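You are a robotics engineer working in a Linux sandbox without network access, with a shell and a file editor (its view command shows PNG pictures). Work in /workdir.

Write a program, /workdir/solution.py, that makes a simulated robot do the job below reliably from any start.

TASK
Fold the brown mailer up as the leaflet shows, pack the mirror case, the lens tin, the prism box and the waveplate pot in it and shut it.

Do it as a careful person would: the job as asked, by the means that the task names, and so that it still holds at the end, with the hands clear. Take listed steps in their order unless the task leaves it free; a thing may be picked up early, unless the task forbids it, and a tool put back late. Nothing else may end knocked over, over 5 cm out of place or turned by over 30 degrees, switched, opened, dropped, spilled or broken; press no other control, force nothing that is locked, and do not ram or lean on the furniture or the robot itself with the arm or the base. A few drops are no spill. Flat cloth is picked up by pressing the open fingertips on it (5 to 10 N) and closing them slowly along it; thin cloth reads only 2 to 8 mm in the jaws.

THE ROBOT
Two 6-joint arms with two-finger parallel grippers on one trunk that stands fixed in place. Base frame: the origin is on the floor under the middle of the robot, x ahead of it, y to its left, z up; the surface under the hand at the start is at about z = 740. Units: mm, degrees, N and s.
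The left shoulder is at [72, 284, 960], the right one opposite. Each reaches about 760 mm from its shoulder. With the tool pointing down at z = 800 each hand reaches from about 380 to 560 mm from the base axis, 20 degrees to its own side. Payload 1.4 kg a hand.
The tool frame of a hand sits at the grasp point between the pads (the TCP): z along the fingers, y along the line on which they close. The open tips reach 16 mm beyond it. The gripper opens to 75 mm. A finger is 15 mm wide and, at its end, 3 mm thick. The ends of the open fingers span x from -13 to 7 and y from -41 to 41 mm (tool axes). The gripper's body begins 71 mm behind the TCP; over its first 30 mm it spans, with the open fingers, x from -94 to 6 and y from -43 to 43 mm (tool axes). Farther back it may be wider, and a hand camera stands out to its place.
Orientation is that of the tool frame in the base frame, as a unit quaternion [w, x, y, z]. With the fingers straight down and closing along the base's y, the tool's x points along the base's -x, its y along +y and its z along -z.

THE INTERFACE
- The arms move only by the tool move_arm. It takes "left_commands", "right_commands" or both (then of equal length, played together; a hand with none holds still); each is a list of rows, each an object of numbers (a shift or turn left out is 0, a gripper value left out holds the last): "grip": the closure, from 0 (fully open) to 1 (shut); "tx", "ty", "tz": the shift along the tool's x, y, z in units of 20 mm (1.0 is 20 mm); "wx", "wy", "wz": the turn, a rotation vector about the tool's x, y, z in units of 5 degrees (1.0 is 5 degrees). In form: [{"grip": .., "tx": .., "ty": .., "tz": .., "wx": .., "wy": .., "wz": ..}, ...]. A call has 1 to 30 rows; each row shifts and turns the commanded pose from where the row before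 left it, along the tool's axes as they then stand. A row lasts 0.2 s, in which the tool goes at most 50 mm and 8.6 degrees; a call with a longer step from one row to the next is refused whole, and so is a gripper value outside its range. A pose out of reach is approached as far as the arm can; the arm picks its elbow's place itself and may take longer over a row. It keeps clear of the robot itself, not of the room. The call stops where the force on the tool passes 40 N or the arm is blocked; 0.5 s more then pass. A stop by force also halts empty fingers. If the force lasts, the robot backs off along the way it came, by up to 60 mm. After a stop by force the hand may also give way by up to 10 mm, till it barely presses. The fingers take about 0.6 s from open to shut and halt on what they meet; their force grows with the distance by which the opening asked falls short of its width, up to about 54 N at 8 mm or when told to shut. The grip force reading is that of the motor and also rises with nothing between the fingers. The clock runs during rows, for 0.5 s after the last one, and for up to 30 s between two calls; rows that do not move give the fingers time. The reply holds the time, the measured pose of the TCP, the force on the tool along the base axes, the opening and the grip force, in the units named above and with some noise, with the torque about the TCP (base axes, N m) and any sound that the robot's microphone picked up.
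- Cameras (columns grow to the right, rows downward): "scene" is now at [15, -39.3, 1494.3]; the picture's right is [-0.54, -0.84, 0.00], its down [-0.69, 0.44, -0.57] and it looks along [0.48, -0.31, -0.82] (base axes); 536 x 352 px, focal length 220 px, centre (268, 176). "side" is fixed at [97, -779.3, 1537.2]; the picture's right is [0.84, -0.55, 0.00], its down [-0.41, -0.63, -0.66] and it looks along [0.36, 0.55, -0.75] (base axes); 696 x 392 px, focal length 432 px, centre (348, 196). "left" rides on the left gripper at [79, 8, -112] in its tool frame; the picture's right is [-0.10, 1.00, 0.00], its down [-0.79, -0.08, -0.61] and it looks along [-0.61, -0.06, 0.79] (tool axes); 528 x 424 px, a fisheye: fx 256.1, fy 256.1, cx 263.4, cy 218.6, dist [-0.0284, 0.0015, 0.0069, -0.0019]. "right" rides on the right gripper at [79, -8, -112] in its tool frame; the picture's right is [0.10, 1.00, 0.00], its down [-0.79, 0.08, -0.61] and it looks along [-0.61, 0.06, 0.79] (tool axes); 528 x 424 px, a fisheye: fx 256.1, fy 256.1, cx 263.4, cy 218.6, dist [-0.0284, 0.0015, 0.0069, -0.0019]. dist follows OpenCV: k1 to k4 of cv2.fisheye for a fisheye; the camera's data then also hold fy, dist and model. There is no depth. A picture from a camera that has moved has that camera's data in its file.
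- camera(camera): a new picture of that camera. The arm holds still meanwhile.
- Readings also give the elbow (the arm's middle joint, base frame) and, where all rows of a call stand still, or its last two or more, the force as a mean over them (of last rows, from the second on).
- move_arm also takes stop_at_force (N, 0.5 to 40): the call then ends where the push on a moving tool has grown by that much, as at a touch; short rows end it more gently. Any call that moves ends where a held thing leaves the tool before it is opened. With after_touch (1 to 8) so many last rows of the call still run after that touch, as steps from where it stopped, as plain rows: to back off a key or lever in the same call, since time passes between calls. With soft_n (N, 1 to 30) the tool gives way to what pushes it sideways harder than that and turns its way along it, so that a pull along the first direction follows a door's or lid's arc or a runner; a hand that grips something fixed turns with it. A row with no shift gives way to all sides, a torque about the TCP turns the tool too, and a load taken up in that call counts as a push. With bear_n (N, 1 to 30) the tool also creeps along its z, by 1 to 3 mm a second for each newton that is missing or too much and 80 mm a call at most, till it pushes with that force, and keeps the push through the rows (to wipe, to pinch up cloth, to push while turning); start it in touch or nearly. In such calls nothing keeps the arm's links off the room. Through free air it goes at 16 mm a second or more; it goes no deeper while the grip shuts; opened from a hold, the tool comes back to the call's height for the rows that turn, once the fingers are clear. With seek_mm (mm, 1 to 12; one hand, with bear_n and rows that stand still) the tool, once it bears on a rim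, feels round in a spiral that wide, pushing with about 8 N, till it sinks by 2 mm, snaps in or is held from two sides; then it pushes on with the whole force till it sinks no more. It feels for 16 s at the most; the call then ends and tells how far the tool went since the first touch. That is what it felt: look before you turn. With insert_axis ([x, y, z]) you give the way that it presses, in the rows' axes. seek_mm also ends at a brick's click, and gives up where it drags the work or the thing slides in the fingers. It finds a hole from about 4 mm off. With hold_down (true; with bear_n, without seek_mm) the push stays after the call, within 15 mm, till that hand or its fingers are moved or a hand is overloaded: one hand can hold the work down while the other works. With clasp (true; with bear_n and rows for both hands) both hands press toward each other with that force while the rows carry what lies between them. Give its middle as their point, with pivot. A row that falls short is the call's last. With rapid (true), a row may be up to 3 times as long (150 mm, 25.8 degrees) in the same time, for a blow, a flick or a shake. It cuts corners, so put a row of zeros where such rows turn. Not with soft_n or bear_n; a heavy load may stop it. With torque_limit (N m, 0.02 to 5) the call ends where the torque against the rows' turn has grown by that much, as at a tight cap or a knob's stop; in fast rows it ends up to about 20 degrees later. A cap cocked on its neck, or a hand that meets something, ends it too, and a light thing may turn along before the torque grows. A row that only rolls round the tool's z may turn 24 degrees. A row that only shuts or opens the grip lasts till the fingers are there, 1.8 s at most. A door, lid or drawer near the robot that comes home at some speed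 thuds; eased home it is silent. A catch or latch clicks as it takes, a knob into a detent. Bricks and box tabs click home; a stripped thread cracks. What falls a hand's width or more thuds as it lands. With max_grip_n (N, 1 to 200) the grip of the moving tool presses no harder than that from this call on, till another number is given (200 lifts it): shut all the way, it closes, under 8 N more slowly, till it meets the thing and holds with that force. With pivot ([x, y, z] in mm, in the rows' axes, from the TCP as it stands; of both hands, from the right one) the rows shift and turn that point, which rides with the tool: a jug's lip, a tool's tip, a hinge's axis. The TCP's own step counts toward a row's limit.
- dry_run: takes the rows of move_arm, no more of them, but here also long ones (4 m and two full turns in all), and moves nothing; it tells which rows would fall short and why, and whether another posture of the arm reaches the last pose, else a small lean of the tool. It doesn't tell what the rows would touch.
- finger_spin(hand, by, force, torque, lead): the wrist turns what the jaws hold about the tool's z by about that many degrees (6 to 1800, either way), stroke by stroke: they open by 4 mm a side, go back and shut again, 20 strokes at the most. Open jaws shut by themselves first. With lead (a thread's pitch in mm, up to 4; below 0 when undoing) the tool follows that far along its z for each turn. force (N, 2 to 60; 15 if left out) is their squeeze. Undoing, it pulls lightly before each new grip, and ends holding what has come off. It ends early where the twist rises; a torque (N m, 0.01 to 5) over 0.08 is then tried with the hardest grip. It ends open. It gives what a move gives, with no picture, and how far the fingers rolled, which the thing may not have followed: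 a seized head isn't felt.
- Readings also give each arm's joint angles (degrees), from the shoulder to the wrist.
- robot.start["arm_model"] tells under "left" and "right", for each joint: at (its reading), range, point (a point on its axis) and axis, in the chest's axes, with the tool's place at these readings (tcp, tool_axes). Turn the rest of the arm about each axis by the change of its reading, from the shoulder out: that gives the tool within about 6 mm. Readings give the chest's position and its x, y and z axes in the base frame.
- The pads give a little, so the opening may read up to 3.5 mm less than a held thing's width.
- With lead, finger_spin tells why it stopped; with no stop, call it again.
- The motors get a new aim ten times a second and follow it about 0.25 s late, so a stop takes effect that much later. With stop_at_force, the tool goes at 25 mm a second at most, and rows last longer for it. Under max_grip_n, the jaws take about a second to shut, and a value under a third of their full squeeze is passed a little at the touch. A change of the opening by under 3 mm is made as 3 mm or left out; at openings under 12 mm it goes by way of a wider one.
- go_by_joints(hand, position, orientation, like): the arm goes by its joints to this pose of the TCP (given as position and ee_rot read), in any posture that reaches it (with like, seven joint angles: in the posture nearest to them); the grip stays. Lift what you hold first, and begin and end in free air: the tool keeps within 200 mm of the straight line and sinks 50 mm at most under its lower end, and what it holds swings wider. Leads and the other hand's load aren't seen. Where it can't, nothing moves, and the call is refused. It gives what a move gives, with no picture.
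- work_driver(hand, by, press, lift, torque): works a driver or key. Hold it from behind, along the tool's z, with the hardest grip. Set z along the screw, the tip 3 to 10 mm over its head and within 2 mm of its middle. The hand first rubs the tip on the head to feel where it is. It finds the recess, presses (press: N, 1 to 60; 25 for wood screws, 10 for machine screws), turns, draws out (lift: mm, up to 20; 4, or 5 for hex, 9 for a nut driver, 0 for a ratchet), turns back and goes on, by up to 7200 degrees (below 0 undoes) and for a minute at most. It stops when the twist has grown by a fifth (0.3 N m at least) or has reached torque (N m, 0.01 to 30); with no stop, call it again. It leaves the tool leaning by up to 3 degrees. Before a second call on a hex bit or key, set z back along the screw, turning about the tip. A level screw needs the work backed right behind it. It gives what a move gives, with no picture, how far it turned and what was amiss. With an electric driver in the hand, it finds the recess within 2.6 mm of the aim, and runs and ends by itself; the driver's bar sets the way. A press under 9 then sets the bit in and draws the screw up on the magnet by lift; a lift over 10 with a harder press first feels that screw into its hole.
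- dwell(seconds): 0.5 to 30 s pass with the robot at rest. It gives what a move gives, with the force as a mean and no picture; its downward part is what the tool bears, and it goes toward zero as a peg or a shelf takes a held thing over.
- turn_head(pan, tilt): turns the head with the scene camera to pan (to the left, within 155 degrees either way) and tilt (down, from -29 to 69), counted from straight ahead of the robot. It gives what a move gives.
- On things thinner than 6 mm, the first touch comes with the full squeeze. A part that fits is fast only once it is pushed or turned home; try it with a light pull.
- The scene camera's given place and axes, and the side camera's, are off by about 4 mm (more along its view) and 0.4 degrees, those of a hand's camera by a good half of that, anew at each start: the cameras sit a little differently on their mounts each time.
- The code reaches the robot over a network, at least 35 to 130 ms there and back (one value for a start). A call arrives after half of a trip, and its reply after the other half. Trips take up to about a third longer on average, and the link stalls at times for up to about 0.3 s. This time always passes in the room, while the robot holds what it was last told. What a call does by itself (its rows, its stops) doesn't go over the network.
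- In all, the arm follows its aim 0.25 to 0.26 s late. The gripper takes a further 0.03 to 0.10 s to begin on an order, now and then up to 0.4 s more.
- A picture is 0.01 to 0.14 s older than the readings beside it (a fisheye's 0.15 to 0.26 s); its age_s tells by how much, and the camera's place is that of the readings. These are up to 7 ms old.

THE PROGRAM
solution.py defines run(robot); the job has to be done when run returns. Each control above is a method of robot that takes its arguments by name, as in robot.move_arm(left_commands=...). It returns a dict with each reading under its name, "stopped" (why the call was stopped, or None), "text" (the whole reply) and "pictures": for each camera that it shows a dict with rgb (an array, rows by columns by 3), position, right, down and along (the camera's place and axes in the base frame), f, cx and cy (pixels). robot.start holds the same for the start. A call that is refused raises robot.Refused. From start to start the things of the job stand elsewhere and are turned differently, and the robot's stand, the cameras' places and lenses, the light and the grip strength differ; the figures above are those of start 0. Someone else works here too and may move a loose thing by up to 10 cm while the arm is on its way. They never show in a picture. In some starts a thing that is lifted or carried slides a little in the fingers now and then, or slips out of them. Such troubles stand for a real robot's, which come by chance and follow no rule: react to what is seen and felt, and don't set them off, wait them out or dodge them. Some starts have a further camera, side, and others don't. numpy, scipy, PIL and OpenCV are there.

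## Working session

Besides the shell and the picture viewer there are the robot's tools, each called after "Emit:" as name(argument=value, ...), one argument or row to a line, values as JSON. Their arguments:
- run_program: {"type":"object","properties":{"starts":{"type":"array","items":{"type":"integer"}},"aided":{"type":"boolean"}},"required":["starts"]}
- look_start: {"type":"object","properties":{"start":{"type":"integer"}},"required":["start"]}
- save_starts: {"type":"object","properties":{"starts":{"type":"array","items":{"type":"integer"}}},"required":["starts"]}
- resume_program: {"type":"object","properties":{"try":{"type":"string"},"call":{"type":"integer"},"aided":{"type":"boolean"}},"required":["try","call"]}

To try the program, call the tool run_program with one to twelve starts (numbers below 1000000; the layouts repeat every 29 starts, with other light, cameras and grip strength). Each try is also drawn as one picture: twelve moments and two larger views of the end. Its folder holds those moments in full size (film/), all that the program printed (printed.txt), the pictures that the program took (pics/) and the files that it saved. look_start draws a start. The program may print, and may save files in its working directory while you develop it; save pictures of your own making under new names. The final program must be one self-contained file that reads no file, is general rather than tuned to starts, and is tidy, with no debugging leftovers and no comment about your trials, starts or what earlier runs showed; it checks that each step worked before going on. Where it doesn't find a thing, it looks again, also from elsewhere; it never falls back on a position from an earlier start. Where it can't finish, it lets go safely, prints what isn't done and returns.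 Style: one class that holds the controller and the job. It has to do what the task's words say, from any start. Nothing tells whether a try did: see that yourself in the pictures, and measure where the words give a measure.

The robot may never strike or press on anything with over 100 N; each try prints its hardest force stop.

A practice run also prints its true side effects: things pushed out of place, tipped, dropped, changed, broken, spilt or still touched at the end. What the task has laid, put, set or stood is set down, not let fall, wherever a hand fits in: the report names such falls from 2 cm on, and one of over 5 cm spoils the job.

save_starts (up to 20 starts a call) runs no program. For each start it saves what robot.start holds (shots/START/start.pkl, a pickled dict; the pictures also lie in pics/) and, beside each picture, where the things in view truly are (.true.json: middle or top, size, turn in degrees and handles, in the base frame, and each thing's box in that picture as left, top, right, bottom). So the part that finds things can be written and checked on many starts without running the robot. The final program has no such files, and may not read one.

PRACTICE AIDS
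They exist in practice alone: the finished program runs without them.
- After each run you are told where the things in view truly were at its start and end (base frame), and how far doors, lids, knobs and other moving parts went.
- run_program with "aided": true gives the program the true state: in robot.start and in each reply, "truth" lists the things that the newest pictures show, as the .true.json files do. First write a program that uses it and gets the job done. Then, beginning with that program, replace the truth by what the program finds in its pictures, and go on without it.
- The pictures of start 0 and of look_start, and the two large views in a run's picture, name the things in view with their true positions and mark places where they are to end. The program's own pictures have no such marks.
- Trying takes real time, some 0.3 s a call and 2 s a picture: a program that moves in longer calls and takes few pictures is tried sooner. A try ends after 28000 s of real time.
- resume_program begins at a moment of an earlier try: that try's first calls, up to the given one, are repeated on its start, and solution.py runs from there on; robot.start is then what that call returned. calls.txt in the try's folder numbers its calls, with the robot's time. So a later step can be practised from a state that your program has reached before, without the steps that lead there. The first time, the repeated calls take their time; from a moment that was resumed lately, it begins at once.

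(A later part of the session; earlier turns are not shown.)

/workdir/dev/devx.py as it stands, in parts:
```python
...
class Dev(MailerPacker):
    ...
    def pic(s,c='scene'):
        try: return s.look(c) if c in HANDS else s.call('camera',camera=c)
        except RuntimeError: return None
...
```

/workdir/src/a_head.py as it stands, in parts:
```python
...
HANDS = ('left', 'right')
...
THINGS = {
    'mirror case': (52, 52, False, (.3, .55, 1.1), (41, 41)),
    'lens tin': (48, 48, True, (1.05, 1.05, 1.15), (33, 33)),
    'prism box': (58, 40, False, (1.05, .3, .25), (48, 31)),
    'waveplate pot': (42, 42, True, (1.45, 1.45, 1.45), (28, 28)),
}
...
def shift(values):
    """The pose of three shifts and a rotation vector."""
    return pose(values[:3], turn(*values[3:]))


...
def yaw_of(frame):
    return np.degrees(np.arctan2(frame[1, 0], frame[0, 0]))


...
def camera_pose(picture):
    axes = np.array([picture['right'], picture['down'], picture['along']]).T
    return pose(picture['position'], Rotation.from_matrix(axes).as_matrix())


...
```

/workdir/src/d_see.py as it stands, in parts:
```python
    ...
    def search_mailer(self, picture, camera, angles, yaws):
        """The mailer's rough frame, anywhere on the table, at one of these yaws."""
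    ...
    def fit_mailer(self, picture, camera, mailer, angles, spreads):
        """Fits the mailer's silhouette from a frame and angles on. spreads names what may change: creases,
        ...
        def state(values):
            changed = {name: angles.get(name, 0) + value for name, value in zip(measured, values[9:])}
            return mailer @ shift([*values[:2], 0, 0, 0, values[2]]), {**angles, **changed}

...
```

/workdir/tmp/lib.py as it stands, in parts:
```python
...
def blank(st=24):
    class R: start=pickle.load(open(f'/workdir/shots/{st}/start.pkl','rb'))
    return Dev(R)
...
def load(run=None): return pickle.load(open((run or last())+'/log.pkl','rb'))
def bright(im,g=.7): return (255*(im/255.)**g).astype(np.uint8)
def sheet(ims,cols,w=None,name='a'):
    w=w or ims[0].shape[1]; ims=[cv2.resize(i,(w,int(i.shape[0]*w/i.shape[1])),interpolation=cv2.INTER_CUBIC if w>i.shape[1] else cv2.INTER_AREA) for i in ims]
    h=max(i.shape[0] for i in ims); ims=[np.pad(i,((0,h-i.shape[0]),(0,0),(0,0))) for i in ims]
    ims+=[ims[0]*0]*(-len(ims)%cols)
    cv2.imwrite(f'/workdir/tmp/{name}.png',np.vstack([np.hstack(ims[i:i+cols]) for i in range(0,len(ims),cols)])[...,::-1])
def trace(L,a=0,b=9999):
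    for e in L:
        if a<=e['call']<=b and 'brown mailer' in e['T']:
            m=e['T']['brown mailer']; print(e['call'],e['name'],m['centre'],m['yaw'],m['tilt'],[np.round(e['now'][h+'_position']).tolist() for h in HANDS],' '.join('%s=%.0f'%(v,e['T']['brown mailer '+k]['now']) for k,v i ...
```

```bash
cd /workdir; ls runs | tail -14; R=$(ls -d runs/083*211*); grep -n -B12 -A25 "MISHAP" $R/notes.txt | cut -c1-220 | head -90
```

```text
081_start204
081_start205
081_start206
081_start207
081_start208
082_start202
083_start209
083_start210
083_start211
083_start212
083_start213
083_start214
083_start215
083_start216
37- fit 0.94 #176 d=-0,-0,-0
38-== state 2 lay the blank out call 176
39- fit 0.94 #180 d=-0,-0,0
40-edge #183 d=-0,-0,0 | r [-37 -116 4] e[-2 -1 -1] F[-2 -8 4] w30.1
41-lift #186 d=-0,1,0 tilt 7 FW=2 BW=7 | r [-37 -115 29] e[-2 -3 -2] F[-1 -7 -1] w30.1
42-edge #188 d=-0,-0,0 BW=0 | r [-36 -116 4] e[-1 -1 -1] F[-1 -8 4] w30.1
43-lift #194 d=-1,7,0 tilt 26 FW=16 BW=26 | r [-35 -87 99] e[0 -5 -8] F[-2 -9 1] w30.1
44-floor held #199 d=-0,1,0 BW=6 | l [-45 6 6] e[0 -4 1] F[1 -2 22] w0.0 | r [36 -115 3] e[1 -1 -4] F[2 -1 -1] w0.0
45-hook #200 d=-0,1,0 FW=60 | r [34 -91 41] e[-1 -3 -8] F[-1 -5 -5] w0.0
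46- fit 0.85 w816/906/900/835/984/967 FW~33(27) BW~5(6) #204 d=-3,0,-1 tilt 4 FW=27
47-== state 3 loosen the walls call 204
48- fit 0.90 FW~28(27) BW~6(6) #209 d=-0,0,-0
49:MISHAP stand the back wall up: INJECTED fold_back_wall:886 act:1928 #212 d=-3,0,-1 BW=128 LID=-6
50- fit 0.92 w753/2522/9731 FW~26(26) BW~59(72) LID~1(1) #222 d=1,1,0 BW=72 LID=1
51-RETRY stand the back wall up #222
52- >> 226 right hand out of reach, approached as far as the arm can: row 8 (row 8: the arm would meet the robot's body; short by 4.0 mm and 1.0 degrees)
53:MISHAP stand the back wall up: a pose is out of reach #226 d=1,1,0 BW=60
54- >> 230 right hand out of reach, approached as far as the arm can: row 1 (row 1: the arm would meet the robot's body; short by 4.0 mm and 0.0 degrees)
55- fit 0.94 w6495/517/8469 FW~27(26) BW~58(59) LID~1(1) #235 d=0,2,-0
56-RETRY stand the back wall up #235
57- >> 239 right hand out of reach, approached as far as the arm can: row 8 (row 8: the arm would meet the robot's body; short by 11.0 mm and 2.0 degrees)
58:MISHAP stand the back wall up: a pose is out of reach #239 d=0,2,-0
59- >> 243 right hand out of reach, approached as far as the arm can: row 1 (row 1: the arm would meet the robot's body; short by 4.0 mm and 0.0 degrees)
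60- fit 0.94 w6855/507/9088 FW~26(26) BW~58(59) LID~1(1) #248 d=0,1,-1
61-RETRY stand the back wall up #248
62- >> 252 right hand out of reach, approached as far as the arm can: row 8 (row 8: the arm would meet the robot's body; short by 13.0 mm and 3.0 degrees)
63:MISHAP stand the back wall up: a pose is out of reach #252 d=0,1,-1
64- >> 257 right hand out of reach, approached as far as the arm can: row 1 (row 1: the arm would meet the robot's body; short by 12.0 mm and 0.0 degrees)
65- fit 0.94 w7377/495/8466 FW~26(26) BW~58(58) LID~1(1) #262 d=0,1,-0
66-RETRY stand the back wall up #262
67-ABORT #262 RuntimeError('could not stand the back wall up') go:1867
68-end #264 d=0,1,-0
```

```bash
cd /workdir; cat tmp/h.py; cat tmp/lib.py | head -60; cat tmp/ed.py; cat tmp/fin.py; cat build.py
```

```text
"""python3 tmp/h.py RUN hand a b : tip of a hand in the TRUE mailer frame, force, joints"""
exec(open('/workdir/tmp/lib.py').read())
run,h,a,b=sys.argv[1:5]; L=load('/workdir/runs/'+run); s=blank(int(run.split('start')[1])%29); G=pickle.load(open(f'/workdir/runs/{run}/2.pkl','rb')).get('gauge',np.eye(4)) if os.path.exists(f'/workdir/runs/{run}/2.pkl') else np.eye(4)
for e in L:
    if int(a)<=e['call']<=int(b):
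        s.now=e['now']; s.arms[h].errors=e['errors'][h]; m=e['T']['brown mailer']; M=G@flat(*m['centre'][:2],m['yaw']); T=inverse(M)@s.true_chain(h,s.read_joints(h))[0]
        print(tidy(f"{e['call']} {e['name'][:4]} box {m['centre']} {m['yaw']:.0f} t{m['tilt']} tip {apply(T,(0,0,TIP)).round()} z{(T[:3,2]*100).round()} F{(np.array(e['now'][h+'_contact_force'])@M[:3,:3]).round()} q{s.read_joints(h).round()}").replace('.0',''))
import glob,pickle,sys,os
exec(''.join(open(f).read() for f in sorted(glob.glob('/workdir/src/[a-y]_*.py')))+open('/workdir/dev/devx.py').read())
def blank(st=24):
    class R: start=pickle.load(open(f'/workdir/shots/{st}/start.pkl','rb'))
    return Dev(R)
def last(k=-1): return sorted(glob.glob('/workdir/runs/*'))[k]
def load(run=None): return pickle.load(open((run or last())+'/log.pkl','rb'))
def bright(im,g=.7): return (255*(im/255.)**g).astype(np.uint8)
def sheet(ims,cols,w=None,name='a'):
    w=w or ims[0].shape[1]; ims=[cv2.resize(i,(w,int(i.shape[0]*w/i.shape[1])),interpolation=cv2.INTER_CUBIC if w>i.shape[1] else cv2.INTER_AREA) for i in ims]
    h=max(i.shape[0] for i in ims); ims=[np.pad(i,((0,h-i.shape[0]),(0,0),(0,0))) for i in ims]
    ims+=[ims[0]*0]*(-len(ims)%cols)
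    cv2.imwrite(f'/workdir/tmp/{name}.png',np.vstack([np.hstack(ims[i:i+cols]) for i in range(0,len(ims),cols)])[...,::-1])
def trace(L,a=0,b=9999):
    for e in L:
        if a<=e['call']<=b and 'brown mailer' in e['T']:
            m=e['T']['brown mailer']; print(e['call'],e['name'],m['centre'],m['yaw'],m['tilt'],[np.round(e['now'][h+'_position']).tolist() for h in HANDS],' '.join('%s=%.0f'%(v,e['T']['brown mailer '+k]['now']) for k,v in SHORT.items() if 'brown mailer '+k in e['T'] and v in ('FW','BW','LID','TK','LW','RW')))
import re
def sub(p,a,b,n=1):
    p='/workdir/'+p; t=open(p).read()
    if a not in t: print('!!! MISS',p,repr(a[:90])); return
    open(p,'w').write(t.replace(a,b) if n==0 else t.replace(a,b,n))
def between(p,a,b,new):
    p='/workdir/'+p; t=open(p).read()
    if a not in t or (b and b not in t[t.index(a):]): print('!!! MISS',p,repr(a[:60]),repr(b)); return
    i=t.index(a); j=t.index(b,i) if b else len(t); open(p,'w').write(t[:i]+new+t[j:])
"""python3 tmp/fin.py RUN : final true angles, mishaps, risks"""
exec(open('/workdir/tmp/lib.py').read())
for run in sorted(glob.glob(f'/workdir/runs/{sys.argv[1]}_*')):
    L=load(run); T=L[-1]['T']; t=open(run+'/notes.txt').read()
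    print(os.path.basename(run)[4:],' '.join('%s=%.0f'%(v,T['brown mailer '+k]['now']) for k,v in SHORT.items() if 'brown mailer '+k in T and v in('LID','TK','LW','RW','LT','RT','LI','RI')),'tilt',T['brown mailer']['tilt'])
    for l in t.split('\n'):
        if re.search('MISHAP|RETRY|ABORT|blocked|slipped|risk|no view',l) or ('>>' in l and 'click' not in l and 'left the tool' not in l): print('     ',l[:170])
"""Builds the final solution.py from src/, without the development hooks."""
import ast, glob, sys
text = ''.join(open(f).read() for f in sorted(glob.glob('/workdir/src/[a-y]_*.py')))
drop = set()
for node in ast.walk(ast.parse(text)):
    if isinstance(node, ast.Expr) and isinstance(node.value, ast.Call) and isinstance(node.value.func, ast.Attribute) \
            and node.value.func.attr in ('note', 'remark', 'report'):
        drop |= set(range(node.lineno, node.end_lineno + 1))
lines = [line for number, line in enumerate(text.split('\n'), 1) if number not in drop]
text = '\n'.join(lines).rstrip() + '\n\n\ndef run(robot):\n    MailerPacker(robot).do_job()\n'
compile(text, 'solution.py', 'exec')
open(sys.argv[1] if sys.argv[1:] else '/workdir/solution.py', 'w').write(text)
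print(len(text.split('\n')), 'lines, longest', max(map(len, text.split('\n'))))
```

```bash
cd /workdir; python3 tmp/h.py 083_start211 left 208 222; python3 tmp/h.py 083_start211 right 208 222; python3 - <<'E'
exec(open('/workdir/tmp/lib.py').read())
trace(load('/workdir/runs/083_start211'),208,223)
E
```

```text
208 move box [393, -38, 741] -12 t0 tip [-6 341 77] z[31 -69 -66] F[0 0 0] q[-18 46 86 53 41 -33]
209 came box [393, -38, 741] -12 t0 tip [-6 341 77] z[31 -69 -66] F[0 0 0] q[-18 46 86 53 41 -33]
210 move box [393, -38, 741] -12 t0 tip [-2 303 10] z[28 -77 -58] F[2 3 -1] q[-14 57 87 44 36 -32]
211 move box [393, -38, 741] -12 t0 tip [3 40 57] z[1 -60 -80] F[1 2 2] q[27 47 85 35 54 17]
212 move box [393, -38, 741] -12 t0 tip [3 29 50] z[1 -45 -89] F[-4 3 5] q[31 49 80 40 65 20]
213 move box [393, -38, 741] -12 t0 tip [3 31 52] z[1 -44 -90] F[-3 2 3] q[31 49 79 41 65 20]
214 move box [393, -38, 741] -12 t0 tip [-4 57 80] z[-3 -41 -91] F[-1 0 0] q[29 46 78 50 66 17]
215 move box [393, -38, 741] -12 t0 tip [-4 57 94] z[-3 -41 -91] F[0 1 -2] q[29 45 76 53 66 17]
216 move box [393, -38, 741] -12 t0 tip [-4 57 94] z[-3 -41 -91] F[0 1 -1] q[29 45 76 53 66 17]
217 move box [353, -97, 741] -14 t0 tip [18 123 94] z[-2 -41 -91] F[0 0 0] q[29 45 76 53 66 17]
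218 move box [353, -97, 741] -14 t0 tip [18 123 94] z[-2 -41 -91] F[1 0 0] q[29 45 76 53 66 17]
219 move box [353, -97, 741] -14 t0 tip [-243 518 230] z[-3 3 -100] F[1 0 0] q[-39 2 100 77 93 -12]
220 go_b box [353, -97, 741] -14 t0 tip [-247 522 231] z[-1 1 -100] F[-1 -1 0] q[-42 3 100 77 91 -14]
221 go_b box [353, -97, 741] -14 t0 tip [-247 522 231] z[-1 1 -100] F[1 -2 -2] q[-42 3 100 77 91 -14]
222 came box [353, -97, 741] -14 t0 tip [-247 522 231] z[-1 1 -100] F[1 -2 -2] q[-42 3 100 77 91 -14]
208 move box [393, -38, 741] -12 t0 tip [-35 -18 -2] z[-2 60 -80] F[2 1 18] q[25 37 127 -11 61 42]
209 came box [393, -38, 741] -12 t0 tip [-35 -18 -2] z[-2 60 -80] F[2 1 18] q[25 37 127 -11 61 42]
210 move box [393, -38, 741] -12 t0 tip [-35 -18 -2] z[-2 60 -80] F[2 1 18] q[25 37 127 -11 61 42]
211 move box [393, -38, 741] -12 t0 tip [-35 -18 -2] z[-2 60 -80] F[1 1 19] q[25 37 127 -11 61 42]
212 move box [393, -38, 741] -12 t0 tip [-35 -18 -2] z[-2 60 -80] F[1 3 19] q[25 37 127 -12 61 42]
213 move box [393, -38, 741] -12 t0 tip [-35 -18 -2] z[-2 60 -80] F[2 1 18] q[25 37 127 -11 61 42]
214 move box [393, -38, 741] -12 t0 tip [-35 -18 -2] z[-2 60 -80] F[1 -1 18] q[25 37 127 -11 61 42]
215 move box [393, -38, 741] -12 t0 tip [-35 -18 -2] z[-2 60 -80] F[2 1 19] q[25 37 127 -12 61 42]
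216 move box [393, -38, 741] -12 t0 tip [-33 -20 -1] z[-2 60 -80] F[2 3 16] q[25 37 127 -11 61 42]
217 move box [353, -97, 741] -14 t0 tip [-34 -31 5] z[-9 37 -92] F[3 1 0] q[21 28 132 8 70 35]
218 move box [353, -97, 741] -14 t0 tip [-32 -18 70] z[-11 34 -94] F[1 -1 -2] q[23 19 123 26 71 37]
219 move box [353, -97, 741] -14 t0 tip [-43 -369 297] z[-8 -32 -94] F[0 1 -2] q[-28 -6 94 86 111 1]
220 go_b box [353, -97, 741] -14 t0 tip [-43 -369 297] z[-8 -32 -94] F[-1 0 -2] q[-28 -5 94 86 111 1]
221 go_b box [353, -97, 741] -14 t0 tip [-21 -390 237] z[1 -2 -100] F[1 0 2] q[-43 0 100 74 92 -14]
222 came box [353, -97, 741] -14 t0 tip [-21 -390 237] z[1 -2 -100] F[1 0 2] q[-43 0 100 74 92 -14]
208 move_arm [393.0, -38.0, 741.0] -12.0 0 [[452.0, 310.0, 827.0], [349.0, -48.0, 756.0]] FW=27 BW=6 LID=-0 TK=0 LW=0 RW=0
209 camera [393.0, -38.0, 741.0] -12.0 0 [[452.0, 310.0, 827.0], [349.0, -48.0, 756.0]] FW=27 BW=6 LID=-0 TK=0 LW=0 RW=0
210 move_arm [393.0, -38.0, 741.0] -12.0 0 [[448.0, 272.0, 757.0], [349.0, -48.0, 756.0]] FW=27 BW=6 LID=-0 TK=0 LW=0 RW=0
211 move_arm [393.0, -38.0, 741.0] -12.0 0 [[403.0, 6.0, 812.0], [349.0, -48.0, 756.0]] FW=27 BW=116 LID=1 TK=0 LW=0 RW=0
212 move_arm [393.0, -38.0, 741.0] -12.0 0 [[400.0, -7.0, 807.0], [349.0, -48.0, 756.0]] FW=27 BW=128 LID=-6 TK=0 LW=0 RW=0
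213 move_arm [393.0, -38.0, 741.0] -12.0 0 [[401.0, -6.0, 808.0], [349.0, -48.0, 756.0]] FW=27 BW=126 LID=-3 TK=0 LW=0 RW=0
214 move_arm [393.0, -38.0, 741.0] -12.0 0 [[399.0, 21.0, 836.0], [349.0, -48.0, 756.0]] FW=27 BW=100 LID=0 TK=-0 LW=0 RW=0
215 move_arm [393.0, -38.0, 741.0] -12.0 0 [[399.0, 21.0, 850.0], [349.0, -48.0, 756.0]] FW=27 BW=98 LID=1 TK=-0 LW=0 RW=0
216 move_arm [393.0, -38.0, 741.0] -12.0 0 [[399.0, 21.0, 850.0], [350.0, -50.0, 756.0]] FW=27 BW=98 LID=1 TK=-0 LW=0 RW=0
217 move_arm [353.0, -97.0, 741.0] -14.0 0 [[398.0, 21.0, 851.0], [310.0, -117.0, 761.0]] FW=26 BW=73 LID=1 TK=-0 LW=0 RW=0
218 move_arm [353.0, -97.0, 741.0] -14.0 0 [[399.0, 21.0, 851.0], [316.0, -104.0, 827.0]] FW=26 BW=72 LID=1 TK=-0 LW=0 RW=0
219 move_arm [353.0, -97.0, 741.0] -14.0 0 [[238.0, 467.0, 988.0], [222.0, -451.0, 1055.0]] FW=26 BW=72 LID=1 TK=-0 LW=0 RW=0
220 go_by_joints [353.0, -97.0, 741.0] -14.0 0 [[235.0, 473.0, 989.0], [222.0, -451.0, 1055.0]] FW=26 BW=72 LID=1 TK=-0 LW=0 RW=0
221 go_by_joints [353.0, -97.0, 741.0] -14.0 0 [[235.0, 473.0, 989.0], [233.0, -486.0, 995.0]] FW=26 BW=72 LID=1 TK=-0 LW=0 RW=0
222 camera [353.0, -97.0, 741.0] -14.0 0 [[235.0, 473.0, 989.0], [233.0, -486.0, 995.0]] FW=26 BW=72 LID=1 TK=-0 LW=0 RW=0
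223 move_arm [353.0, -97.0, 741.0] -14.0 0 [[426.0, 245.0, 828.0], [232.0, -486.0, 995.0]] FW=26 BW=60 LID=1 TK=-0 LW=0 RW=0
```

```bash
cd /workdir; ls runs | wc -l; cat runs/076_start101/printed.txt; ls runs/076_start101
```

```text
162
Trying to clear the table: the mirror case is not in the fingers
The mailer is folded, packed and shut.
calls.txt
film
film.png
pics
printed.txt
solution.py
```

```bash
cd /workdir; cat src/e_things.py
```

```text
    # ------------------------------------------------------------------ the things

    @staticmethod
    def match_thing(picture, camera, name, middle, reach, step, taken=(), inside=False):
        """The best match for a thing within reach of a middle and away from taken places: score, [x, y, yaw]."""
        low, level = np.subtract(middle, reach + 40), TABLE + inside * CARD + HEIGHT
        image = np.log(blur(top_view(picture, camera, low, [2 * reach + 80] * 2, step, level), .7))
        image -= blur(image, SHADE / step)
        drift = cast(camera, np.array([*middle, level - HEIGHT]), level) - middle
        length, width, is_round = THINGS[name][:3]
        yaws = np.arange(0, 90 if length == width else 180, 15 if is_round or reach > 150 else 5)
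        templates = [thing_template(name, yaw, drift, step, BROWN if inside else 1) for yaw in yaws]
        scores = np.array([cv2.matchTemplate(image, template, cv2.TM_CCOEFF_NORMED) for template in templates])
        low = low + step * (len(templates[0]) - 1) / 2
        x, y = np.meshgrid(*[start + step * np.arange(count) for start, count in zip(low, scores.shape[:0:-1])])
        allowed = (x > 140) & (x < 780)
        for place in taken:
            allowed &= np.hypot(x - place[0], y - place[1]) > 36
        best = np.array(np.unravel_index((scores * allowed).argmax(), scores.shape))
        peak, between = scores[tuple(best)], np.zeros(3)
        for axis, offset in enumerate(np.eye(3, dtype=int)):
            before, after = (scores[tuple((best + sign * offset) % scores.shape)] for sign in (-1, 1))
            between[axis] = np.clip((after - before) / (2 * max(2 * peak - before - after, 1e-6)), -.5, .5)
        yaw, row, column = best + between
        return peak, np.array([low[0] + step * column, low[1] + step * row, yaw * yaws[1]])

    def match_things(self, picture, camera, names, taken=()):
        """Searches the whole table for these things. Gives the score and the place of each."""
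        taken, found = list(taken), {}
        while len(found) < len(names):
            matches = []
            for name in set(names) - set(found):
                for y in (-350, 350):
                    place = self.match_thing(picture, camera, name, np.array([480, y]), 350, 3., taken)[1]
                    matches.append((*self.match_thing(picture, camera, name, place[:2], 8, 1.5, taken), name))
            score, place, name = max(matches, key=lambda match: match[0])
            found[name] = score, place
            taken.append(place)
        return found

    def find_things(self):
        """Looks for things outside the mailer, and seeks those that are neither seen nor packed from other places."""
        found, floor = {}, [(x, y, 0) for x in range(-75, 76, 30) for y in range(-45, 46, 30)]
        inside = list(apply(self.mailer, floor)) if self.angles else []

        def search(picture, camera):
            missing = [name for name in THINGS if name not in found]
            matches = self.match_things(picture, camera, missing, inside + list(found.values()))
            found.update({name: place for name, (score, place) in matches.items()
                          if score > (.66 if name in self.packed else .55)})
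            self.note('things %s' % {name[:4]: round(float(score), 2) for name, (score, place) in matches.items()})
            return all(name in found or name in self.packed for name in THINGS)

        self.home()
        if not search(*self.glance()):
            self.swing({hand: aim((250, -SIDE[hand] * 230, 1000), lean(SIDE[hand] * 20, -15)) for hand in HANDS}, WORLD)
            complete = search(*self.glance())
            self.home()
            for (x, y, z, heading), hand in product(SEARCH_VIEWS, HANDS):
                if not complete:
                    self.swing({hand: aim((x, -SIDE[hand] * y, z), lean(-SIDE[hand] * heading))}, WORLD, still=2)
                    complete = search(*self.look(hand))
                    self.home(hand)
        self.things, self.packed = found, [name for name in self.packed if name not in found]

    @staticmethod
    def holding(place, heading, pitch, height, width=None):
        """The waypoint of a hand round a thing, leant back by a pitch, with its fingertips at a height."""
        return aim((*place[:2], TABLE + height), turn(z=heading) @ lean(0, -pitch), width=width)

    def grasp(self, hand, name, place, pitches):
        """The best heading and pitch at which a hand takes a thing at a place, or None."""
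        length, width, is_round = THINGS[name][:3]
        bearing = self.facing(hand, place)[0]
        turns = np.arange(0, 360, 15 if is_round else 90 if length == width else 180)
        headings = sorted(wrap(turns + (0 if is_round else place[2] - bearing)), key=abs) + bearing
        others = [footprint(other, lie).astype(np.float32) for other, lie in self.things.items() if other != name]
        for pitch, heading in product(pitches, headings):
            ahead, across = polar(heading), polar(heading + 90)
            low_parts = [(place[:2] + along * ahead + side * (width / 2 + 14) * across, 7)
                         for along in (-10, 0, 10) for side in (-1, 1)]
            if not -20 < pitch < 40:
                low_parts.append((place[:2] - 3.5 * pitch * ahead, 45))
            clear = all(cv2.pointPolygonTest(other, spot.tolist(), True) < -room
                        for other in others for spot, room in low_parts)
            if clear and self.can_hold(hand, place, heading, pitch):
                return heading, pitch
        return None

    def can_hold(self, hand, place, heading, pitch):
        return all(self.reaches(hand, self.holding(place, heading, pitch, height)) for height in (7, 45, 90))

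    def pick(self, hand, name, pitches):
        """Looks at a thing from close by and lifts it a little. Tells whether it found a way to take it."""
        width, place, moved = THINGS[name][1], self.things[name], np.inf
        for _ in range(4):
            grasp = self.grasp(hand, name, place, pitches)
            if grasp is None:
                return False
            if moved < 25:
                break
            self.swing({hand: self.holding(place, *grasp, 90, 75)}, WORLD, still=1)
            others = [lie for other, lie in self.things.items() if other != name]
            score, seen = self.match_thing(*self.look(hand), name, place[:2], 30, 1., others)
            self.note(f'see {name} {score:.2f} {seen - place}', thing=(name, seen))
            if score < .48:
                return False
            moved, place = np.hypot(*(seen - place)[:2]), seen
        self.things[name] = place
        self.move({hand: [self.holding(place, *grasp, 40, min(75, width + 24))]}, WORLD)
        self.guide({hand: [self.holding(place, *grasp, 28)]}, (1, 1, 1), WORLD)
        self.move({hand: [self.holding(place, *grasp, 8)]}, WORLD, mm=10, still=1)
        self.note('down', hand, frame=WORLD)
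        if self.tool(hand)[2] @ (0, 0, TIP, 1) > TABLE + 15:
            raise RuntimeError(f'the fingers do not get down beside the {name}')
        self.move({hand: [self.holding(place, *grasp, 8, 0)]}, WORLD, still=3)
        self.carrying = hand, name, np.r_[place[:2], grasp[0]], grasp[1]
        self.bear([self.holding(place, *grasp, 36)], WORLD, mm=15)
        return True

    def holds(self):
        hand, name = self.carrying[:2]
        return abs(self.now[hand + '_width'] - THINGS[name][1] + 1.5) < 5

    def bear(self, path, frame=None, **pace):
        """Carries the thing that is held along waypoints, and checks that it is still there."""
        self.move({self.carrying[0]: path}, frame, **pace)
        if not self.holds():
            raise RuntimeError(f'the {self.carrying[1]} is not in the fingers')

    def let_go(self):
        """Opens the carrying hand a little wider than its thing and lifts it straight up."""
        (hand, name, *_), self.carrying = self.carrying, None
        here = self.aimed(hand)
        self.move({hand: [aim(apply(here, (0, 0, TIP)), here[:3, :3], width=THINGS[name][1] + 7)]}, WORLD, still=3)
        self.rise(hand, height=40)

    def set_down(self, place):
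        """Lowers the thing that is held onto the table at a place [x, y, heading]."""
        hand, _, _, pitch = self.carrying
        self.bear([self.holding(place, place[2], pitch, 14)], WORLD, mm=25)
        self.bear([self.holding(place, place[2], pitch, 6)], WORLD, mm=4, still=1)
        self.let_go()
        self.rise(hand, height=90)

    def crowded(self, goal):
        """The part of the table's map that the mailer and the low hands sweep, on the way to this lie and after."""
        start = np.r_[apply(self.mailer, MIDDLE)[:2], yaw_of(self.mailer)]
        end = np.r_[apply(flat(*goal), MIDDLE)[:2], start[2] + wrap(goal[2] - start[2])]
        blank = np.concatenate(panel_corners({}))
        shapes = [apply(flat(*lie) @ pose(np.negative(MIDDLE)), blank) for lie in np.linspace(start, end, 12)]
        shapes.append(apply(flat(*goal), [(x, y, 0) for x in (-110, 110) for y in (-230, 410)]))
        shapes.append(apply(flat(*UPRIGHT), [(x, y, 0) for x in (-350, 350) for y in (-30, 100)]))
        shapes.append(apply(flat(*UPRIGHT), np.c_[260 * polar(np.arange(0, 360, 15)).T, np.zeros(24)]))
        return self.swept_by(shapes)

    def swept_by(self, shapes):
        mask = np.zeros(self.table.shape, np.uint8)
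        for shape in shapes:
            fill(mask, (shape[:, :2] - MAP_LOW) / MAP_STEP)
        return mask > 0

    def bare_table(self):
        """The part of the table's map where a thing can be set down."""
        picture, camera = self.glance()
        light = np.log(blur(top_view(picture, camera, MAP_LOW, MAP_SIZE, MAP_STEP).mean(-1), 1.5))
        blank = grow(self.silhouette(camera, self.mailer, {}, MAP_LOW, light.shape, MAP_STEP) > 0, 20 / MAP_STEP)
        rough = (np.hypot(*np.gradient(light, MAP_STEP)) > .006).astype(np.uint8)
        rough = cv2.morphologyEx(rough, cv2.MORPH_OPEN, np.ones((2, 2), np.uint8))
        rough |= self.hidden(camera, MAP_LOW, light.shape, MAP_STEP)
        for place in self.things.values():
            cv2.circle(rough, ((place[:2] - MAP_LOW) / MAP_STEP).astype(int).tolist(), int(64 / MAP_STEP), 0, -1)
        patches = cv2.connectedComponents((~grow((rough > 0) & ~blank, 40 / MAP_STEP)).astype(np.uint8))[1]
        return patches == np.bincount(patches[blank])[1:].argmax() + 1

    def nearer_hand(self, name):
        return min(HANDS, key=lambda hand: self.facing(hand, self.things[name])[1])

    def is_ready(self, name, crowded):
        """Whether a thing lies out of the way, where a hand can take it as it is to be packed."""
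        place = self.things[name]
        column, row = ((place[:2] - MAP_LOW) / MAP_STEP).astype(int)
        parked = name in self.parked and np.hypot(*(place - self.parked[name])[:2]) < 25
        return ((parked or not grow(crowded, 36 / MAP_STEP)[row, column])
                and self.grasp(self.nearer_hand(name), name, place, [SLOTS[name][3]]) is not None)

    def parking(self, hand, name, pitch, crowded, pitches):
        """The nearest bare place in reach at this pitch where a thing can be taken again at other pitches, or None."""
        spots = MAP_LOW + MAP_STEP * np.argwhere(self.table & ~grow(crowded, 50 / MAP_STEP))[::7, ::-1]
        for other, place in self.things.items():
            spots = spots[(other == name) | (np.hypot(*(spots - place[:2]).T) > 90)]
        bearings, distances = self.facing(hand, spots)
        strain = np.maximum(np.abs(distances - 385 - pitch / 2) - 50, 0)
        costs = np.hypot(*(spots - self.things[name][:2]).T) + 3 * strain
        best = [index for index in np.argsort(costs) if distances[index] < 470 + 6.5 * pitch][:400:5]
        for twist, index in product((0, 45, -45), best):
            place = np.r_[spots[index], bearings[index] + twist]
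            if self.can_hold(hand, place, place[2], pitch) and self.grasp(hand, name, place, pitches):
                return place
        return None

    def arc(self, hand, start, end, pitch, height):
        """Waypoints that carry a thing round an arm's foot, from one place [x, y, heading] to another."""
        foot, ends = self.arms[hand].points[0][:2], []
        for place in (start, end):
            bearing, distance = self.facing(hand, place)
            ends.append((bearing, distance, wrap(place[2] - bearing)))
        path = [self.holding(foot + distance * polar(bearing), bearing + twist, pitch, height)
                for bearing, distance, twist in np.linspace(*ends, 9)[1:]]
        return [self.skirt(hand, waypoint) for waypoint in path[:-1]] + path[-1:]

    def set_aside(self, name, crowded):
        """Moves a thing to where it is out of the way and in easy reach. Tells whether it could take it."""
        if not self.pick(self.nearer_hand(name), name, PITCHES):
            return False
        hand, _, start, pitch = self.carrying
        place = self.parking(hand, name, pitch, crowded, [SLOTS[name][3]])
        if place is not None:
            self.parked[name] = place
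        else:
            covered = self.swept_by([apply(self.mailer, np.concatenate(panel_corners(self.angles)))])
            place = self.parking(hand, name, pitch, covered, PITCHES[:PITCHES.index(pitch) or 1])
        if place is None:
            raise RuntimeError(f'there is no room for the {name}')
        self.bear(self.arc(hand, start, place, pitch, 36), WORLD, mm=25)
        self.set_down(place)
        return True

    def make_ready(self, name):
        """Shifts a thing that has come to lie where it cannot be taken for packing, or else its nearest neighbour."""
        crowded = self.swept_by([apply(self.mailer, [(x, y, 0) for x in (-200, 200) for y in (-150, 150)])])
        place = self.parked[name] = self.things[name]
        if not self.is_ready(name, crowded):
            for other in sorted(self.things, key=lambda other: np.hypot(*(self.things[other] - place)[:2])):
                if self.set_aside(other, crowded):
                    break
            self.find_things()

    def leave_box(self, hand, pitch):
        """Takes a hand out of the open box, forward from under the wings and over its side wall."""
        self.rise(hand, height=40)
        self.move({hand: [aim((x, -25, 100), lean(90, 0, -pitch))
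                          for x in (self.tip(hand)[0], SIDE[hand] * 190)]}, mm=30)

    def put_in(self, name):
        """Takes a thing from the table and sets it down in its place in the box."""
        def placing(x, y, height):
            return aim((x, y, height), lean(90, 0, -pitch))

        self.straighten()
        self.find_things()
        if name in self.things:
            self.locate(lid=2, tuck_flap=3)
            self.make_ready(name)
        if name not in self.things:
            return
        hand, (x, entry, y, pitch) = self.nearer_hand(name), SLOTS[name]
        self.side, beside = 1, SIDE[hand] * 190
        if not self.pick(hand, name, [pitch]):
            raise RuntimeError(f'the {name} cannot be taken')
        end = np.r_[apply(self.mailer, (beside, -25, 0))[:2], yaw_of(self.mailer) + 90]
        self.bear(self.arc(hand, self.carrying[2], end, pitch, 36), WORLD, mm=30)
        self.packed.append(name)
        del self.things[name]
        self.bear([placing(beside, -25, 92), placing(x / 2, -25, 92), placing(x / 2, entry, 45)], mm=25)
        self.guide({hand: [placing(x, entry, 38)]}, (1, 1, 0), mm=10)
        for nudge in (0, -5, -10, 5):
            self.bear([placing(x, entry + nudge, 38), placing(x, entry + nudge, 16)], mm=6, still=1)
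            if self.miss(hand)[2] < 7:
                break
            self.note('blocked', hand)
        self.bear([placing(x, y, 16), placing(x, y, 9)], mm=4, still=1)
        self.note('placed', hand)
        if self.miss(hand)[2] > 30:
            raise RuntimeError(f'the {name} does not get down into the box')
        self.let_go()
        self.leave_box(hand, pitch)
        self.note('packed', thing=(name, apply(self.mailer, (x, y, 0))))

    def look_inside(self, hand='left'):
        """Looks into the open box from above. Gives the places of the packed things that are seen in it."""
        self.side, found = 1, {}
        beside, above = (aim((x, -50, 128), lean(90), width=75) for x in (-190, 0))
        self.swing({hand: beside})
        self.move({hand: [above]}, still=2)
        picture, camera = self.look(hand)
        self.move({hand: [beside]})
        for name in self.packed:
            score, place = self.match_thing(picture, camera, name, self.mailer[:2, 3], 85, 1.5, found.values(),
                                            inside=True)
            self.note(f'inside {name} {score:.2f}', thing=(name, place))
            if score > .43:
                found[name] = place
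        return found

    def take_back(self):
        """Puts a thing that is still in the fingers after a mishap back where it lay."""
        hand, name, place, pitch = self.carrying
        if self.holds():
            if name in self.packed:
                self.leave_box(hand, pitch)
                self.packed.remove(name)
            tool = self.tool(hand)
            here = np.r_[apply(tool, (0, 0, TIP))[:2], yaw_of(tool) + 180]
            self.bear(self.arc(hand, here, place, pitch, 36), WORLD, mm=25)
            self.set_down(place)
        else:
            self.let_go()
```

```bash
cd /workdir; cat > tmp/jumps.py <<'E'
exec(open('/workdir/tmp/lib.py').read())
for run in sorted(glob.glob('/workdir/runs/0[6-8]*')):
    if not os.path.exists(run+'/log.pkl') or not os.path.exists(run+'/0.pkl'): continue
    try: L=load(run)
    except Exception: continue
    prev={}; out=[]
    for e in L:
        tips=[np.array(e['now'][h+'_position']) for h in HANDS]
        for n in ['brown mailer',*THINGS]:
            if n in e['T']:
                c=np.array(e['T'][n]['centre'],float)
                if n in prev and np.hypot(*(c-prev[n][0])[:2])>15:
                    near=min(min(np.linalg.norm(t-c) for t in tips),min(np.linalg.norm(t-prev[n][0]) for t in prev[n][1]))
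                    if near>(260 if n=='brown mailer' else 70): out.append(f"{n[:6]}#{e['call']} {np.hypot(*(c-prev[n][0])[:2]):.0f}mm near{near:.0f}")
                prev[n]=(c,tips)
    print(os.path.basename(run),out)
E
timeout 550 python3 tmp/jumps.py | cut -c1-200
```

```text
062_start1 []
062_start12 []
062_start2 []
062_start3 []
062_start8 []
064_start1 []
064_start10 []
064_start2 []
064_start21 []
064_start3 []
064_start4 ['wavepl#37 56mm near74']
064_start6 []
064_start8 []
070_start1 []
070_start10 []
070_start11 ['mirror#37 62mm near84']
070_start21 []
070_start4 ['lens t#471 15mm near138', 'mirror#473 17mm near129', 'lens t#473 16mm near129', 'prism #473 17mm near148', 'wavepl#473 17mm near150', 'mirror#495 64mm near180', 'lens t#495 67mm near132',
070_start5 ['lens t#438 95mm near100']
070_start6 []
070_start7 []
070_start8 ['mirror#622 20mm near130', 'lens t#622 22mm near194', 'prism #622 22mm near197', 'wavepl#622 21mm near161', 'mirror#624 23mm near125', 'lens t#624 33mm near186', 'prism #624 33mm near176',
070_start9 []
073_start13 []
073_start14 []
073_start15 []
073_start16 []
073_start17 []
073_start18 []
073_start19 ['prism #329 54mm near83']
073_start20 ['mirror#54 61mm near77']
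073_start22 []
073_start23 []
074_start54 ['prism #350 61mm near71', 'prism #351 16mm near71']
074_start55 []
074_start56 []
074_start57 ['lens t#445 79mm near92']
074_start58 []
074_start60 []
074_start61 []
074_start62 []
074_start65 []
074_start66 []
075_start30 []
075_start34 []
075_start35 ['lens t#37 65mm near77', 'lens t#38 32mm near77']
075_start38 []
075_start39 []
075_start40 ['mirror#37 52mm near73', 'mirror#38 22mm near73']
075_start41 []
075_start42 []
077_start108 []
081_start108 []
081_start200 []
081_start201 []
081_start202 []
081_start203 []
081_start204 []
081_start205 []
081_start206 []
081_start207 []
081_start208 []
083_start209 []
083_start210 []
083_start211 []
083_start212 []
083_start213 []
083_start214 ['mirror#586 53mm near104', 'lens t#586 55mm near157', 'prism #586 43mm near148', 'wavepl#586 40mm near105']
083_start215 ['mirror#457 32mm near178', 'mirror#468 42mm near102', 'mirror#563 18mm near104', 'lens t#563 22mm near126', 'mirror#582 88mm near88', 'lens t#582 89mm near125', 'mirror#583 20mm near88',
083_start216 ['lens t#477 52mm near74', 'lens t#478 38mm near74']
```

```bash
cd /workdir; R=runs/083_start215; awk '/== state 14/{f=1} f' $R/notes.txt | cut -c1-190 | head -70
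```

```text
== state 14 fold the left wing call 372
 ! swing left risk 1.1 ends [105 3]
 fit 0.94 LID~-0(-2) #376 d=-0,-2,-1 LT=95 LI=86
tuck grip #379 d=-0,-1,-1 | r [20 68 225] e[0 0 -2] F[-1 1 1] w2.2
MISHAP fold the tuck flap: INJECTED fold_tuck:1080 act:1928 #380 d=-0,-1,-1 LID=-39 TK=108
 ! swing right risk 23.1 ends [-19 141]
 fit 0.71 w23395/27309/2684/6943 LID~-59(-18) TK~120(50) #391 d=4,-11,-7 LID=-18 TK=50
RETRY fold the tuck flap #391
 fit 0.89 FW~90(90) BW~106(89) LID~-56(-18) #392 d=1,-5,-2
pinch #395 d=-150,-15,3 BW=91 LID=1 TK=61 | r [-38 -68 32] e[-2 -1 -3] F[0 0 0] w0.0
 fit 0.90 w4186/1671 FW~90(90) BW~120(91) LID~-53(1) #399 d=0,-3,-1
pinch #402 d=-0,-3,0 | r [-35 -68 37] e[1 -1 2] F[0 1 2] w2.2
 fit 0.92 LID~-45(1) LW~96(94) RW~96(95) #408 d=-0,-4,-0
 ! swing left risk 1.0 ends [146 3]
 fit 0.95 LID~-44(1) #412 d=0,-5,-0
tuck grip #415 d=-0,-4,0 | r [21 67 227] e[1 -1 0] F[1 0 0] w0.0
tuck max #416 d=-0,-4,0 TK=74 | r [24 147 211] e[4 17 41] F[3 -1 8] w0.0
 fit 0.94 w637/339 LID~-41(3) TK~120(61) #424 d=-0,-4,0 LID=3 TK=61
== state 15 fold the tuck flap call 424
things {'wave': 0.88, 'mirr': 0.8, 'pris': 0.79, 'lens': 0.73} #428 d=-0,-4,-0
 fit 0.92 LID~-40(3) TK~120(61) #429 d=-0,-6,-0
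see mirror case 0.78 [-1.3 -0.5 -1.3] #431 d=-0,-6,0 true-est [2.8 -0.4] z749 yaw -154 tilt 0
guide [0 0 0] #433 d=-0,-6,0 | l [-500 80 28] e[0 0 0] F[0 -1 1] w74.9
down #434 d=-0,-6,0 | l [468 500 748] e[-1 0 0] F[0 1 1] w74.9
guide [0 1 0] #439 d=9,2,2 LID=0 | l [29 26 39] e[0 -1 1] F[-3 -1 0] w50.9
blocked #440 d=11,2,2 tilt 1 | l [34 30 24] e[5 3 8] F[0 0 1] w50.9
placed #442 d=11,6,4 tilt 4 | l [34 40 17] e[5 3 8] F[0 -1 0] w50.9
MISHAP pack the mirror case: INJECTED leave_box:1526 put_in:1561 act:1928 #446 d=9,8,3
inside mirror case 0.59 #459 d=37,18,-3 LID=-2 TK=58 true-est [-1.4 -0.9] z752 yaw 172 tilt 0
 fit 0.95 LID~-51(-2) TK~119(58) LW~95(94) RW~96(94) #463 d=1,-2,-0
RETRY pack the mirror case #463
 fit 0.96 FW~90(90) BW~119(90) LID~-51(-2) #464 d=1,-1,-0
pinch #467 d=-0,-2,0 | r [-36 -67 35] e[0 0 0] F[-1 0 2] w2.2
 fit 0.96 LID~-50(-2) LW~95(94) RW~96(94) #473 d=0,-1,-1
things {'wave': 0.89, 'pris': 0.8, 'lens': 0.72, 'mirr': 0.4} #477 d=0,-1,-1
inside mirror case 0.78 #481 d=4,9,-6 TK=55 true-est [-1.8 0.7] z752 yaw 169 tilt 0
 fit 0.96 LID~-49(-2) TK~119(55) LW~94(94) RW~96(94) #485 d=0,-3,-1
== state 16 pack the mirror case call 485
 fit 0.96 FW~90(90) BW~119(90) LID~-50(-2) #486 d=0,-3,-1
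pinch #489 d=-1,-3,0 | r [-35 -67 35] e[1 0 0] F[0 0 3] w2.2
 fit 0.96 LID~-50(-2) LW~94(94) RW~96(94) #495 d=-0,-1,-1
things {'wave': 0.89, 'pris': 0.8, 'lens': 0.72, 'mirr': 0.4} #499 d=-0,-1,-1
 fit 0.95 LID~-50(-2) TK~119(55) #500 d=-0,-2,-1
see lens tin 0.67 [-1.7 -0.6 2 ] #502 d=-0,-2,-1 true-est [2.4 0.1] z749 yaw 111 tilt 0
guide [1 2 0] #504 d=-0,-2,-1 | l [-413 92 28] e[2 -1 0] F[0 0 1] w72.0
MISHAP pack the lens tin: INJECTED pick:1396 put_in:1543 act:1928 #505 d=-0,-2,-1
inside mirror case 0.79 #518 d=2,8,-5 true-est [-1.5 0.7] z752 yaw 169 tilt 0
things {'wave': 0.88, 'pris': 0.79, 'lens': 0.73, 'mirr': 0.38} #522 d=2,8,-5
 fit 0.96 LID~-51(-2) TK~119(54) LW~95(94) RW~95(94) #526 d=0,-0,-0
RETRY pack the lens tin #526
things {'wave': 0.88, 'pris': 0.79, 'lens': 0.72, 'mirr': 0.38} #530 d=0,-0,-0
 fit 0.96 LID~-51(-2) TK~119(54) #531 d=0,-1,-0
see lens tin 0.66 [-2.1 -0.6 1.9] #533 d=0,-1,0 true-est [2.7 0.1] z749 yaw 111 tilt 0
guide [1 1 0] #535 d=0,-1,0 | l [-421 48 27] e[1 -2 -1] F[0 -1 2] w72.0
down #536 d=0,-1,0 | l [475 412 748] e[-2 -1 0] F[0 0 1] w72.0
guide [-1 1 0] #541 d=-4,3,0 | l [-29 28 38] e[2 -1 0] F[1 1 -2] w46.6
blocked #542 d=-3,5,1 | l [-24 36 30] e[7 7 14] F[-1 -1 3] w46.3
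blocked #543 d=-2,6,1 LID=-4 | l [-26 30 26] e[5 6 10] F[-1 0 1] w46.3
blocked #544 d=-2,7,2 | l [-26 25 25] e[5 6 9] F[0 -1 1] w46.3
blocked #545 d=-2,8,2 tilt 2 | l [-25 41 26] e[6 7 10] F[-1 -1 2] w46.3
placed #546 d=-1,9,2 tilt 1 LID=-7 | l [-22 49 25] e[9 10 16] F[-1 -3 4] w46.3
packed #550 d=-1,9,2 BW=89 LID=-2 TK=60 true-est [8.9 -10.8] z752 yaw 91 tilt 0
inside mirror case 0.73 #554 d=-1,11,1 TK=56 true-est [-0.9 0.7] z752 yaw 169 tilt 0
inside lens tin 0.45 #554 d=-1,11,1 true-est [-0.1 0.6] z752 yaw 90 tilt 0
 fit 0.96 LID~-52(-2) TK~119(56) LW~94(94) RW~96(94) #558 d=0,-3,0
== state 17 pack the lens tin call 558
 fit 0.96 FW~89(90) BW~119(89) LID~-52(-2) #559 d=0,-3,0
pinch #562 d=0,-3,0 | r [-35 -67 36] e[1 0 1] F[1 0 2] w2.4
 fit 0.95 LID~-50(-2) LW~94(94) RW~96(94) #568 d=-0,-4,-0
things {'wave': 0.89, 'pris': 0.8, 'lens': 0.46, 'mirr': 0.43} #572 d=-0,-4,-0
```

```bash
cd /workdir; cat > tmp/t1.py <<'E'
exec(open('/workdir/tmp/lib.py').read())
run='/workdir/runs/083_start215'
L=load(run); trace(L,378,396)
s=blank(215%29); s.__dict__.update(pickle.load(open(run+'/14.pkl','rb'))); s.lines=[]; s.log=[]
e=[e for e in L if e['call']==391][0]; s.now=e['now']; pic=e['reply']['pictures']['scene']; cam=camera_pose(pic)@shift(e['eye'])
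m0,a0,_,sp,_=e['fits'][0]; s.mailer=m0; s.angles=a0
m=e['T']['brown mailer']; print('true',m['centre'],m['yaw'],'was',m0[:2,3],yaw_of(m0), s.gauge[:2,3])
for g in ({**a0,'lid':-15,'tuck flap':55},a0):
    r=s.search_mailer(pic,cam,g,yaw_of(m0)+np.arange(-40,41,4)); print('rough',r[:2,3],yaw_of(r))
    f=s.fit_mailer(pic,cam,r,g,sp); print(' direct',f.state[0][:2,3],yaw_of(f.state[0]),f.agrees,f.wrong,f.state[1]['lid'],f.state[1].get('tuck flap'))
    r=s.fit_mailer(pic,cam,r,g,{'place':10}); print(' place',r.state[0][:2,3],yaw_of(r.state[0]),r.agrees,r.wrong)
    f=s.fit_mailer(pic,cam,r.state[0],g,sp); print(' then',f.state[0][:2,3],yaw_of(f.state[0]),f.agrees,f.wrong,f.state[1]['lid'],f.state[1].get('tuck flap'))
sheet([bright(pic['rgb'])],1,1072)
E
python3 tmp/t1.py
```

```text
378 move_arm [381.0, -1.0, 741.0] -91.0 0 [[375.0, 112.0, 816.0], [454.0, -37.0, 973.0]] FW=90 BW=89 LID=-2 TK=-0 LW=94 RW=95
379 move_arm [381.0, -1.0, 741.0] -91.0 0 [[375.0, 112.0, 816.0], [454.0, -37.0, 972.0]] FW=90 BW=89 LID=-0 TK=1 LW=94 RW=95
380 move_arm [381.0, -1.0, 742.0] -91.0 0 [[375.0, 112.0, 816.0], [514.0, -37.0, 904.0]] FW=90 BW=89 LID=-39 TK=108 LW=94 RW=95
381 move_arm [381.0, -1.0, 741.0] -91.0 0 [[376.0, 112.0, 816.0], [514.0, -37.0, 904.0]] FW=90 BW=89 LID=-39 TK=108 LW=94 RW=95
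382 move_arm [381.0, 3.0, 762.0] -91.0 18 [[338.0, 173.0, 811.0], [516.0, -35.0, 908.0]] FW=90 BW=89 LID=-18 TK=104 LW=94 RW=95
383 move_arm [381.0, 3.0, 762.0] -91.0 18 [[338.0, 173.0, 818.0], [516.0, -35.0, 908.0]] FW=90 BW=89 LID=-18 TK=104 LW=94 RW=95
384 move_arm [380.0, 2.0, 762.0] -92.0 18 [[338.0, 173.0, 818.0], [515.0, -38.0, 907.0]] FW=90 BW=89 LID=-18 TK=94 LW=94 RW=95
385 move_arm [360.0, -25.0, 755.0] -99.0 11 [[338.0, 173.0, 818.0], [476.0, -80.0, 918.0]] FW=90 BW=89 LID=-18 TK=86 LW=94 RW=94
386 move_arm [360.0, -25.0, 754.0] -99.0 11 [[338.0, 173.0, 818.0], [475.0, -81.0, 919.0]] FW=90 BW=89 LID=-18 TK=84 LW=94 RW=94
387 move_arm [467.0, -208.0, 741.0] -136.0 0 [[240.0, 458.0, 1033.0], [223.0, -451.0, 1045.0]] FW=90 BW=89 LID=-18 TK=50 LW=94 RW=94
388 move_arm [467.0, -208.0, 741.0] -136.0 0 [[240.0, 458.0, 1033.0], [230.0, -461.0, 993.0]] FW=90 BW=89 LID=-18 TK=50 LW=94 RW=94
389 go_by_joints [467.0, -208.0, 741.0] -136.0 0 [[242.0, 470.0, 995.0], [230.0, -461.0, 993.0]] FW=90 BW=89 LID=-18 TK=50 LW=94 RW=94
390 go_by_joints [467.0, -208.0, 741.0] -136.0 0 [[242.0, 470.0, 995.0], [238.0, -462.0, 986.0]] FW=90 BW=89 LID=-18 TK=50 LW=94 RW=94
391 camera [467.0, -208.0, 741.0] -136.0 0 [[242.0, 470.0, 995.0], [238.0, -462.0, 986.0]] FW=90 BW=89 LID=-18 TK=50 LW=94 RW=94
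392 camera [467.0, -208.0, 741.0] -136.0 0 [[242.0, 470.0, 995.0], [238.0, -462.0, 986.0]] FW=90 BW=89 LID=-18 TK=50 LW=94 RW=94
393 move_arm [528.0, -83.0, 741.0] -133.0 0 [[242.0, 470.0, 995.0], [398.0, -194.0, 861.0]] FW=90 BW=91 LID=3 TK=91 LW=94 RW=94
394 move_arm [565.0, -92.0, 741.0] -131.0 0 [[242.0, 470.0, 995.0], [396.0, -196.0, 785.0]] FW=90 BW=91 LID=1 TK=62 LW=94 RW=95
395 move_arm [565.0, -92.0, 741.0] -131.0 0 [[242.0, 470.0, 995.0], [394.0, -197.0, 786.0]] FW=90 BW=91 LID=1 TK=61 LW=94 RW=95
396 move_arm [565.0, -92.0, 741.0] -131.0 0 [[242.0, 470.0, 995.0], [394.0, -197.0, 786.0]] FW=90 BW=91 LID=1 TK=61 LW=94 RW=95
true [467.0, -208.0, 741.0] -136.0 was [382.4  -1.7] -90.41560760004961 [-0.   0.5]
rough [ 492.3 -255.1] -130.4156076000496
 direct [ 477.7 -212.7] -129.38221466252236 0.7061494796594134 2678.700501137577 -58.96529419224768 119.61974056428915
 place [ 472.8 -213.6] -135.47767619671765 0.9078446306169079 854.0
 then [ 469.8 -210.5] -135.74758294541633 0.9597775718257646 490.6179991707051 -16.925332949838698 55.05497616898197
rough [ 467.8 -278.2] -50.41560760004961
 direct [ 483.1 -247.7] -55.012049792920685 0.5804988662131519 6915.212503553632 4.652497934955764 7.025515849143175
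 place [ 471.2 -252.9] -53.949806363034305 0.5734253957561468 6842.0
 then [ 483.5 -250.6] -51.182971946369896 0.5921817221341785 6826.09609081375 0.17284954634945737 14.743249621402992
```

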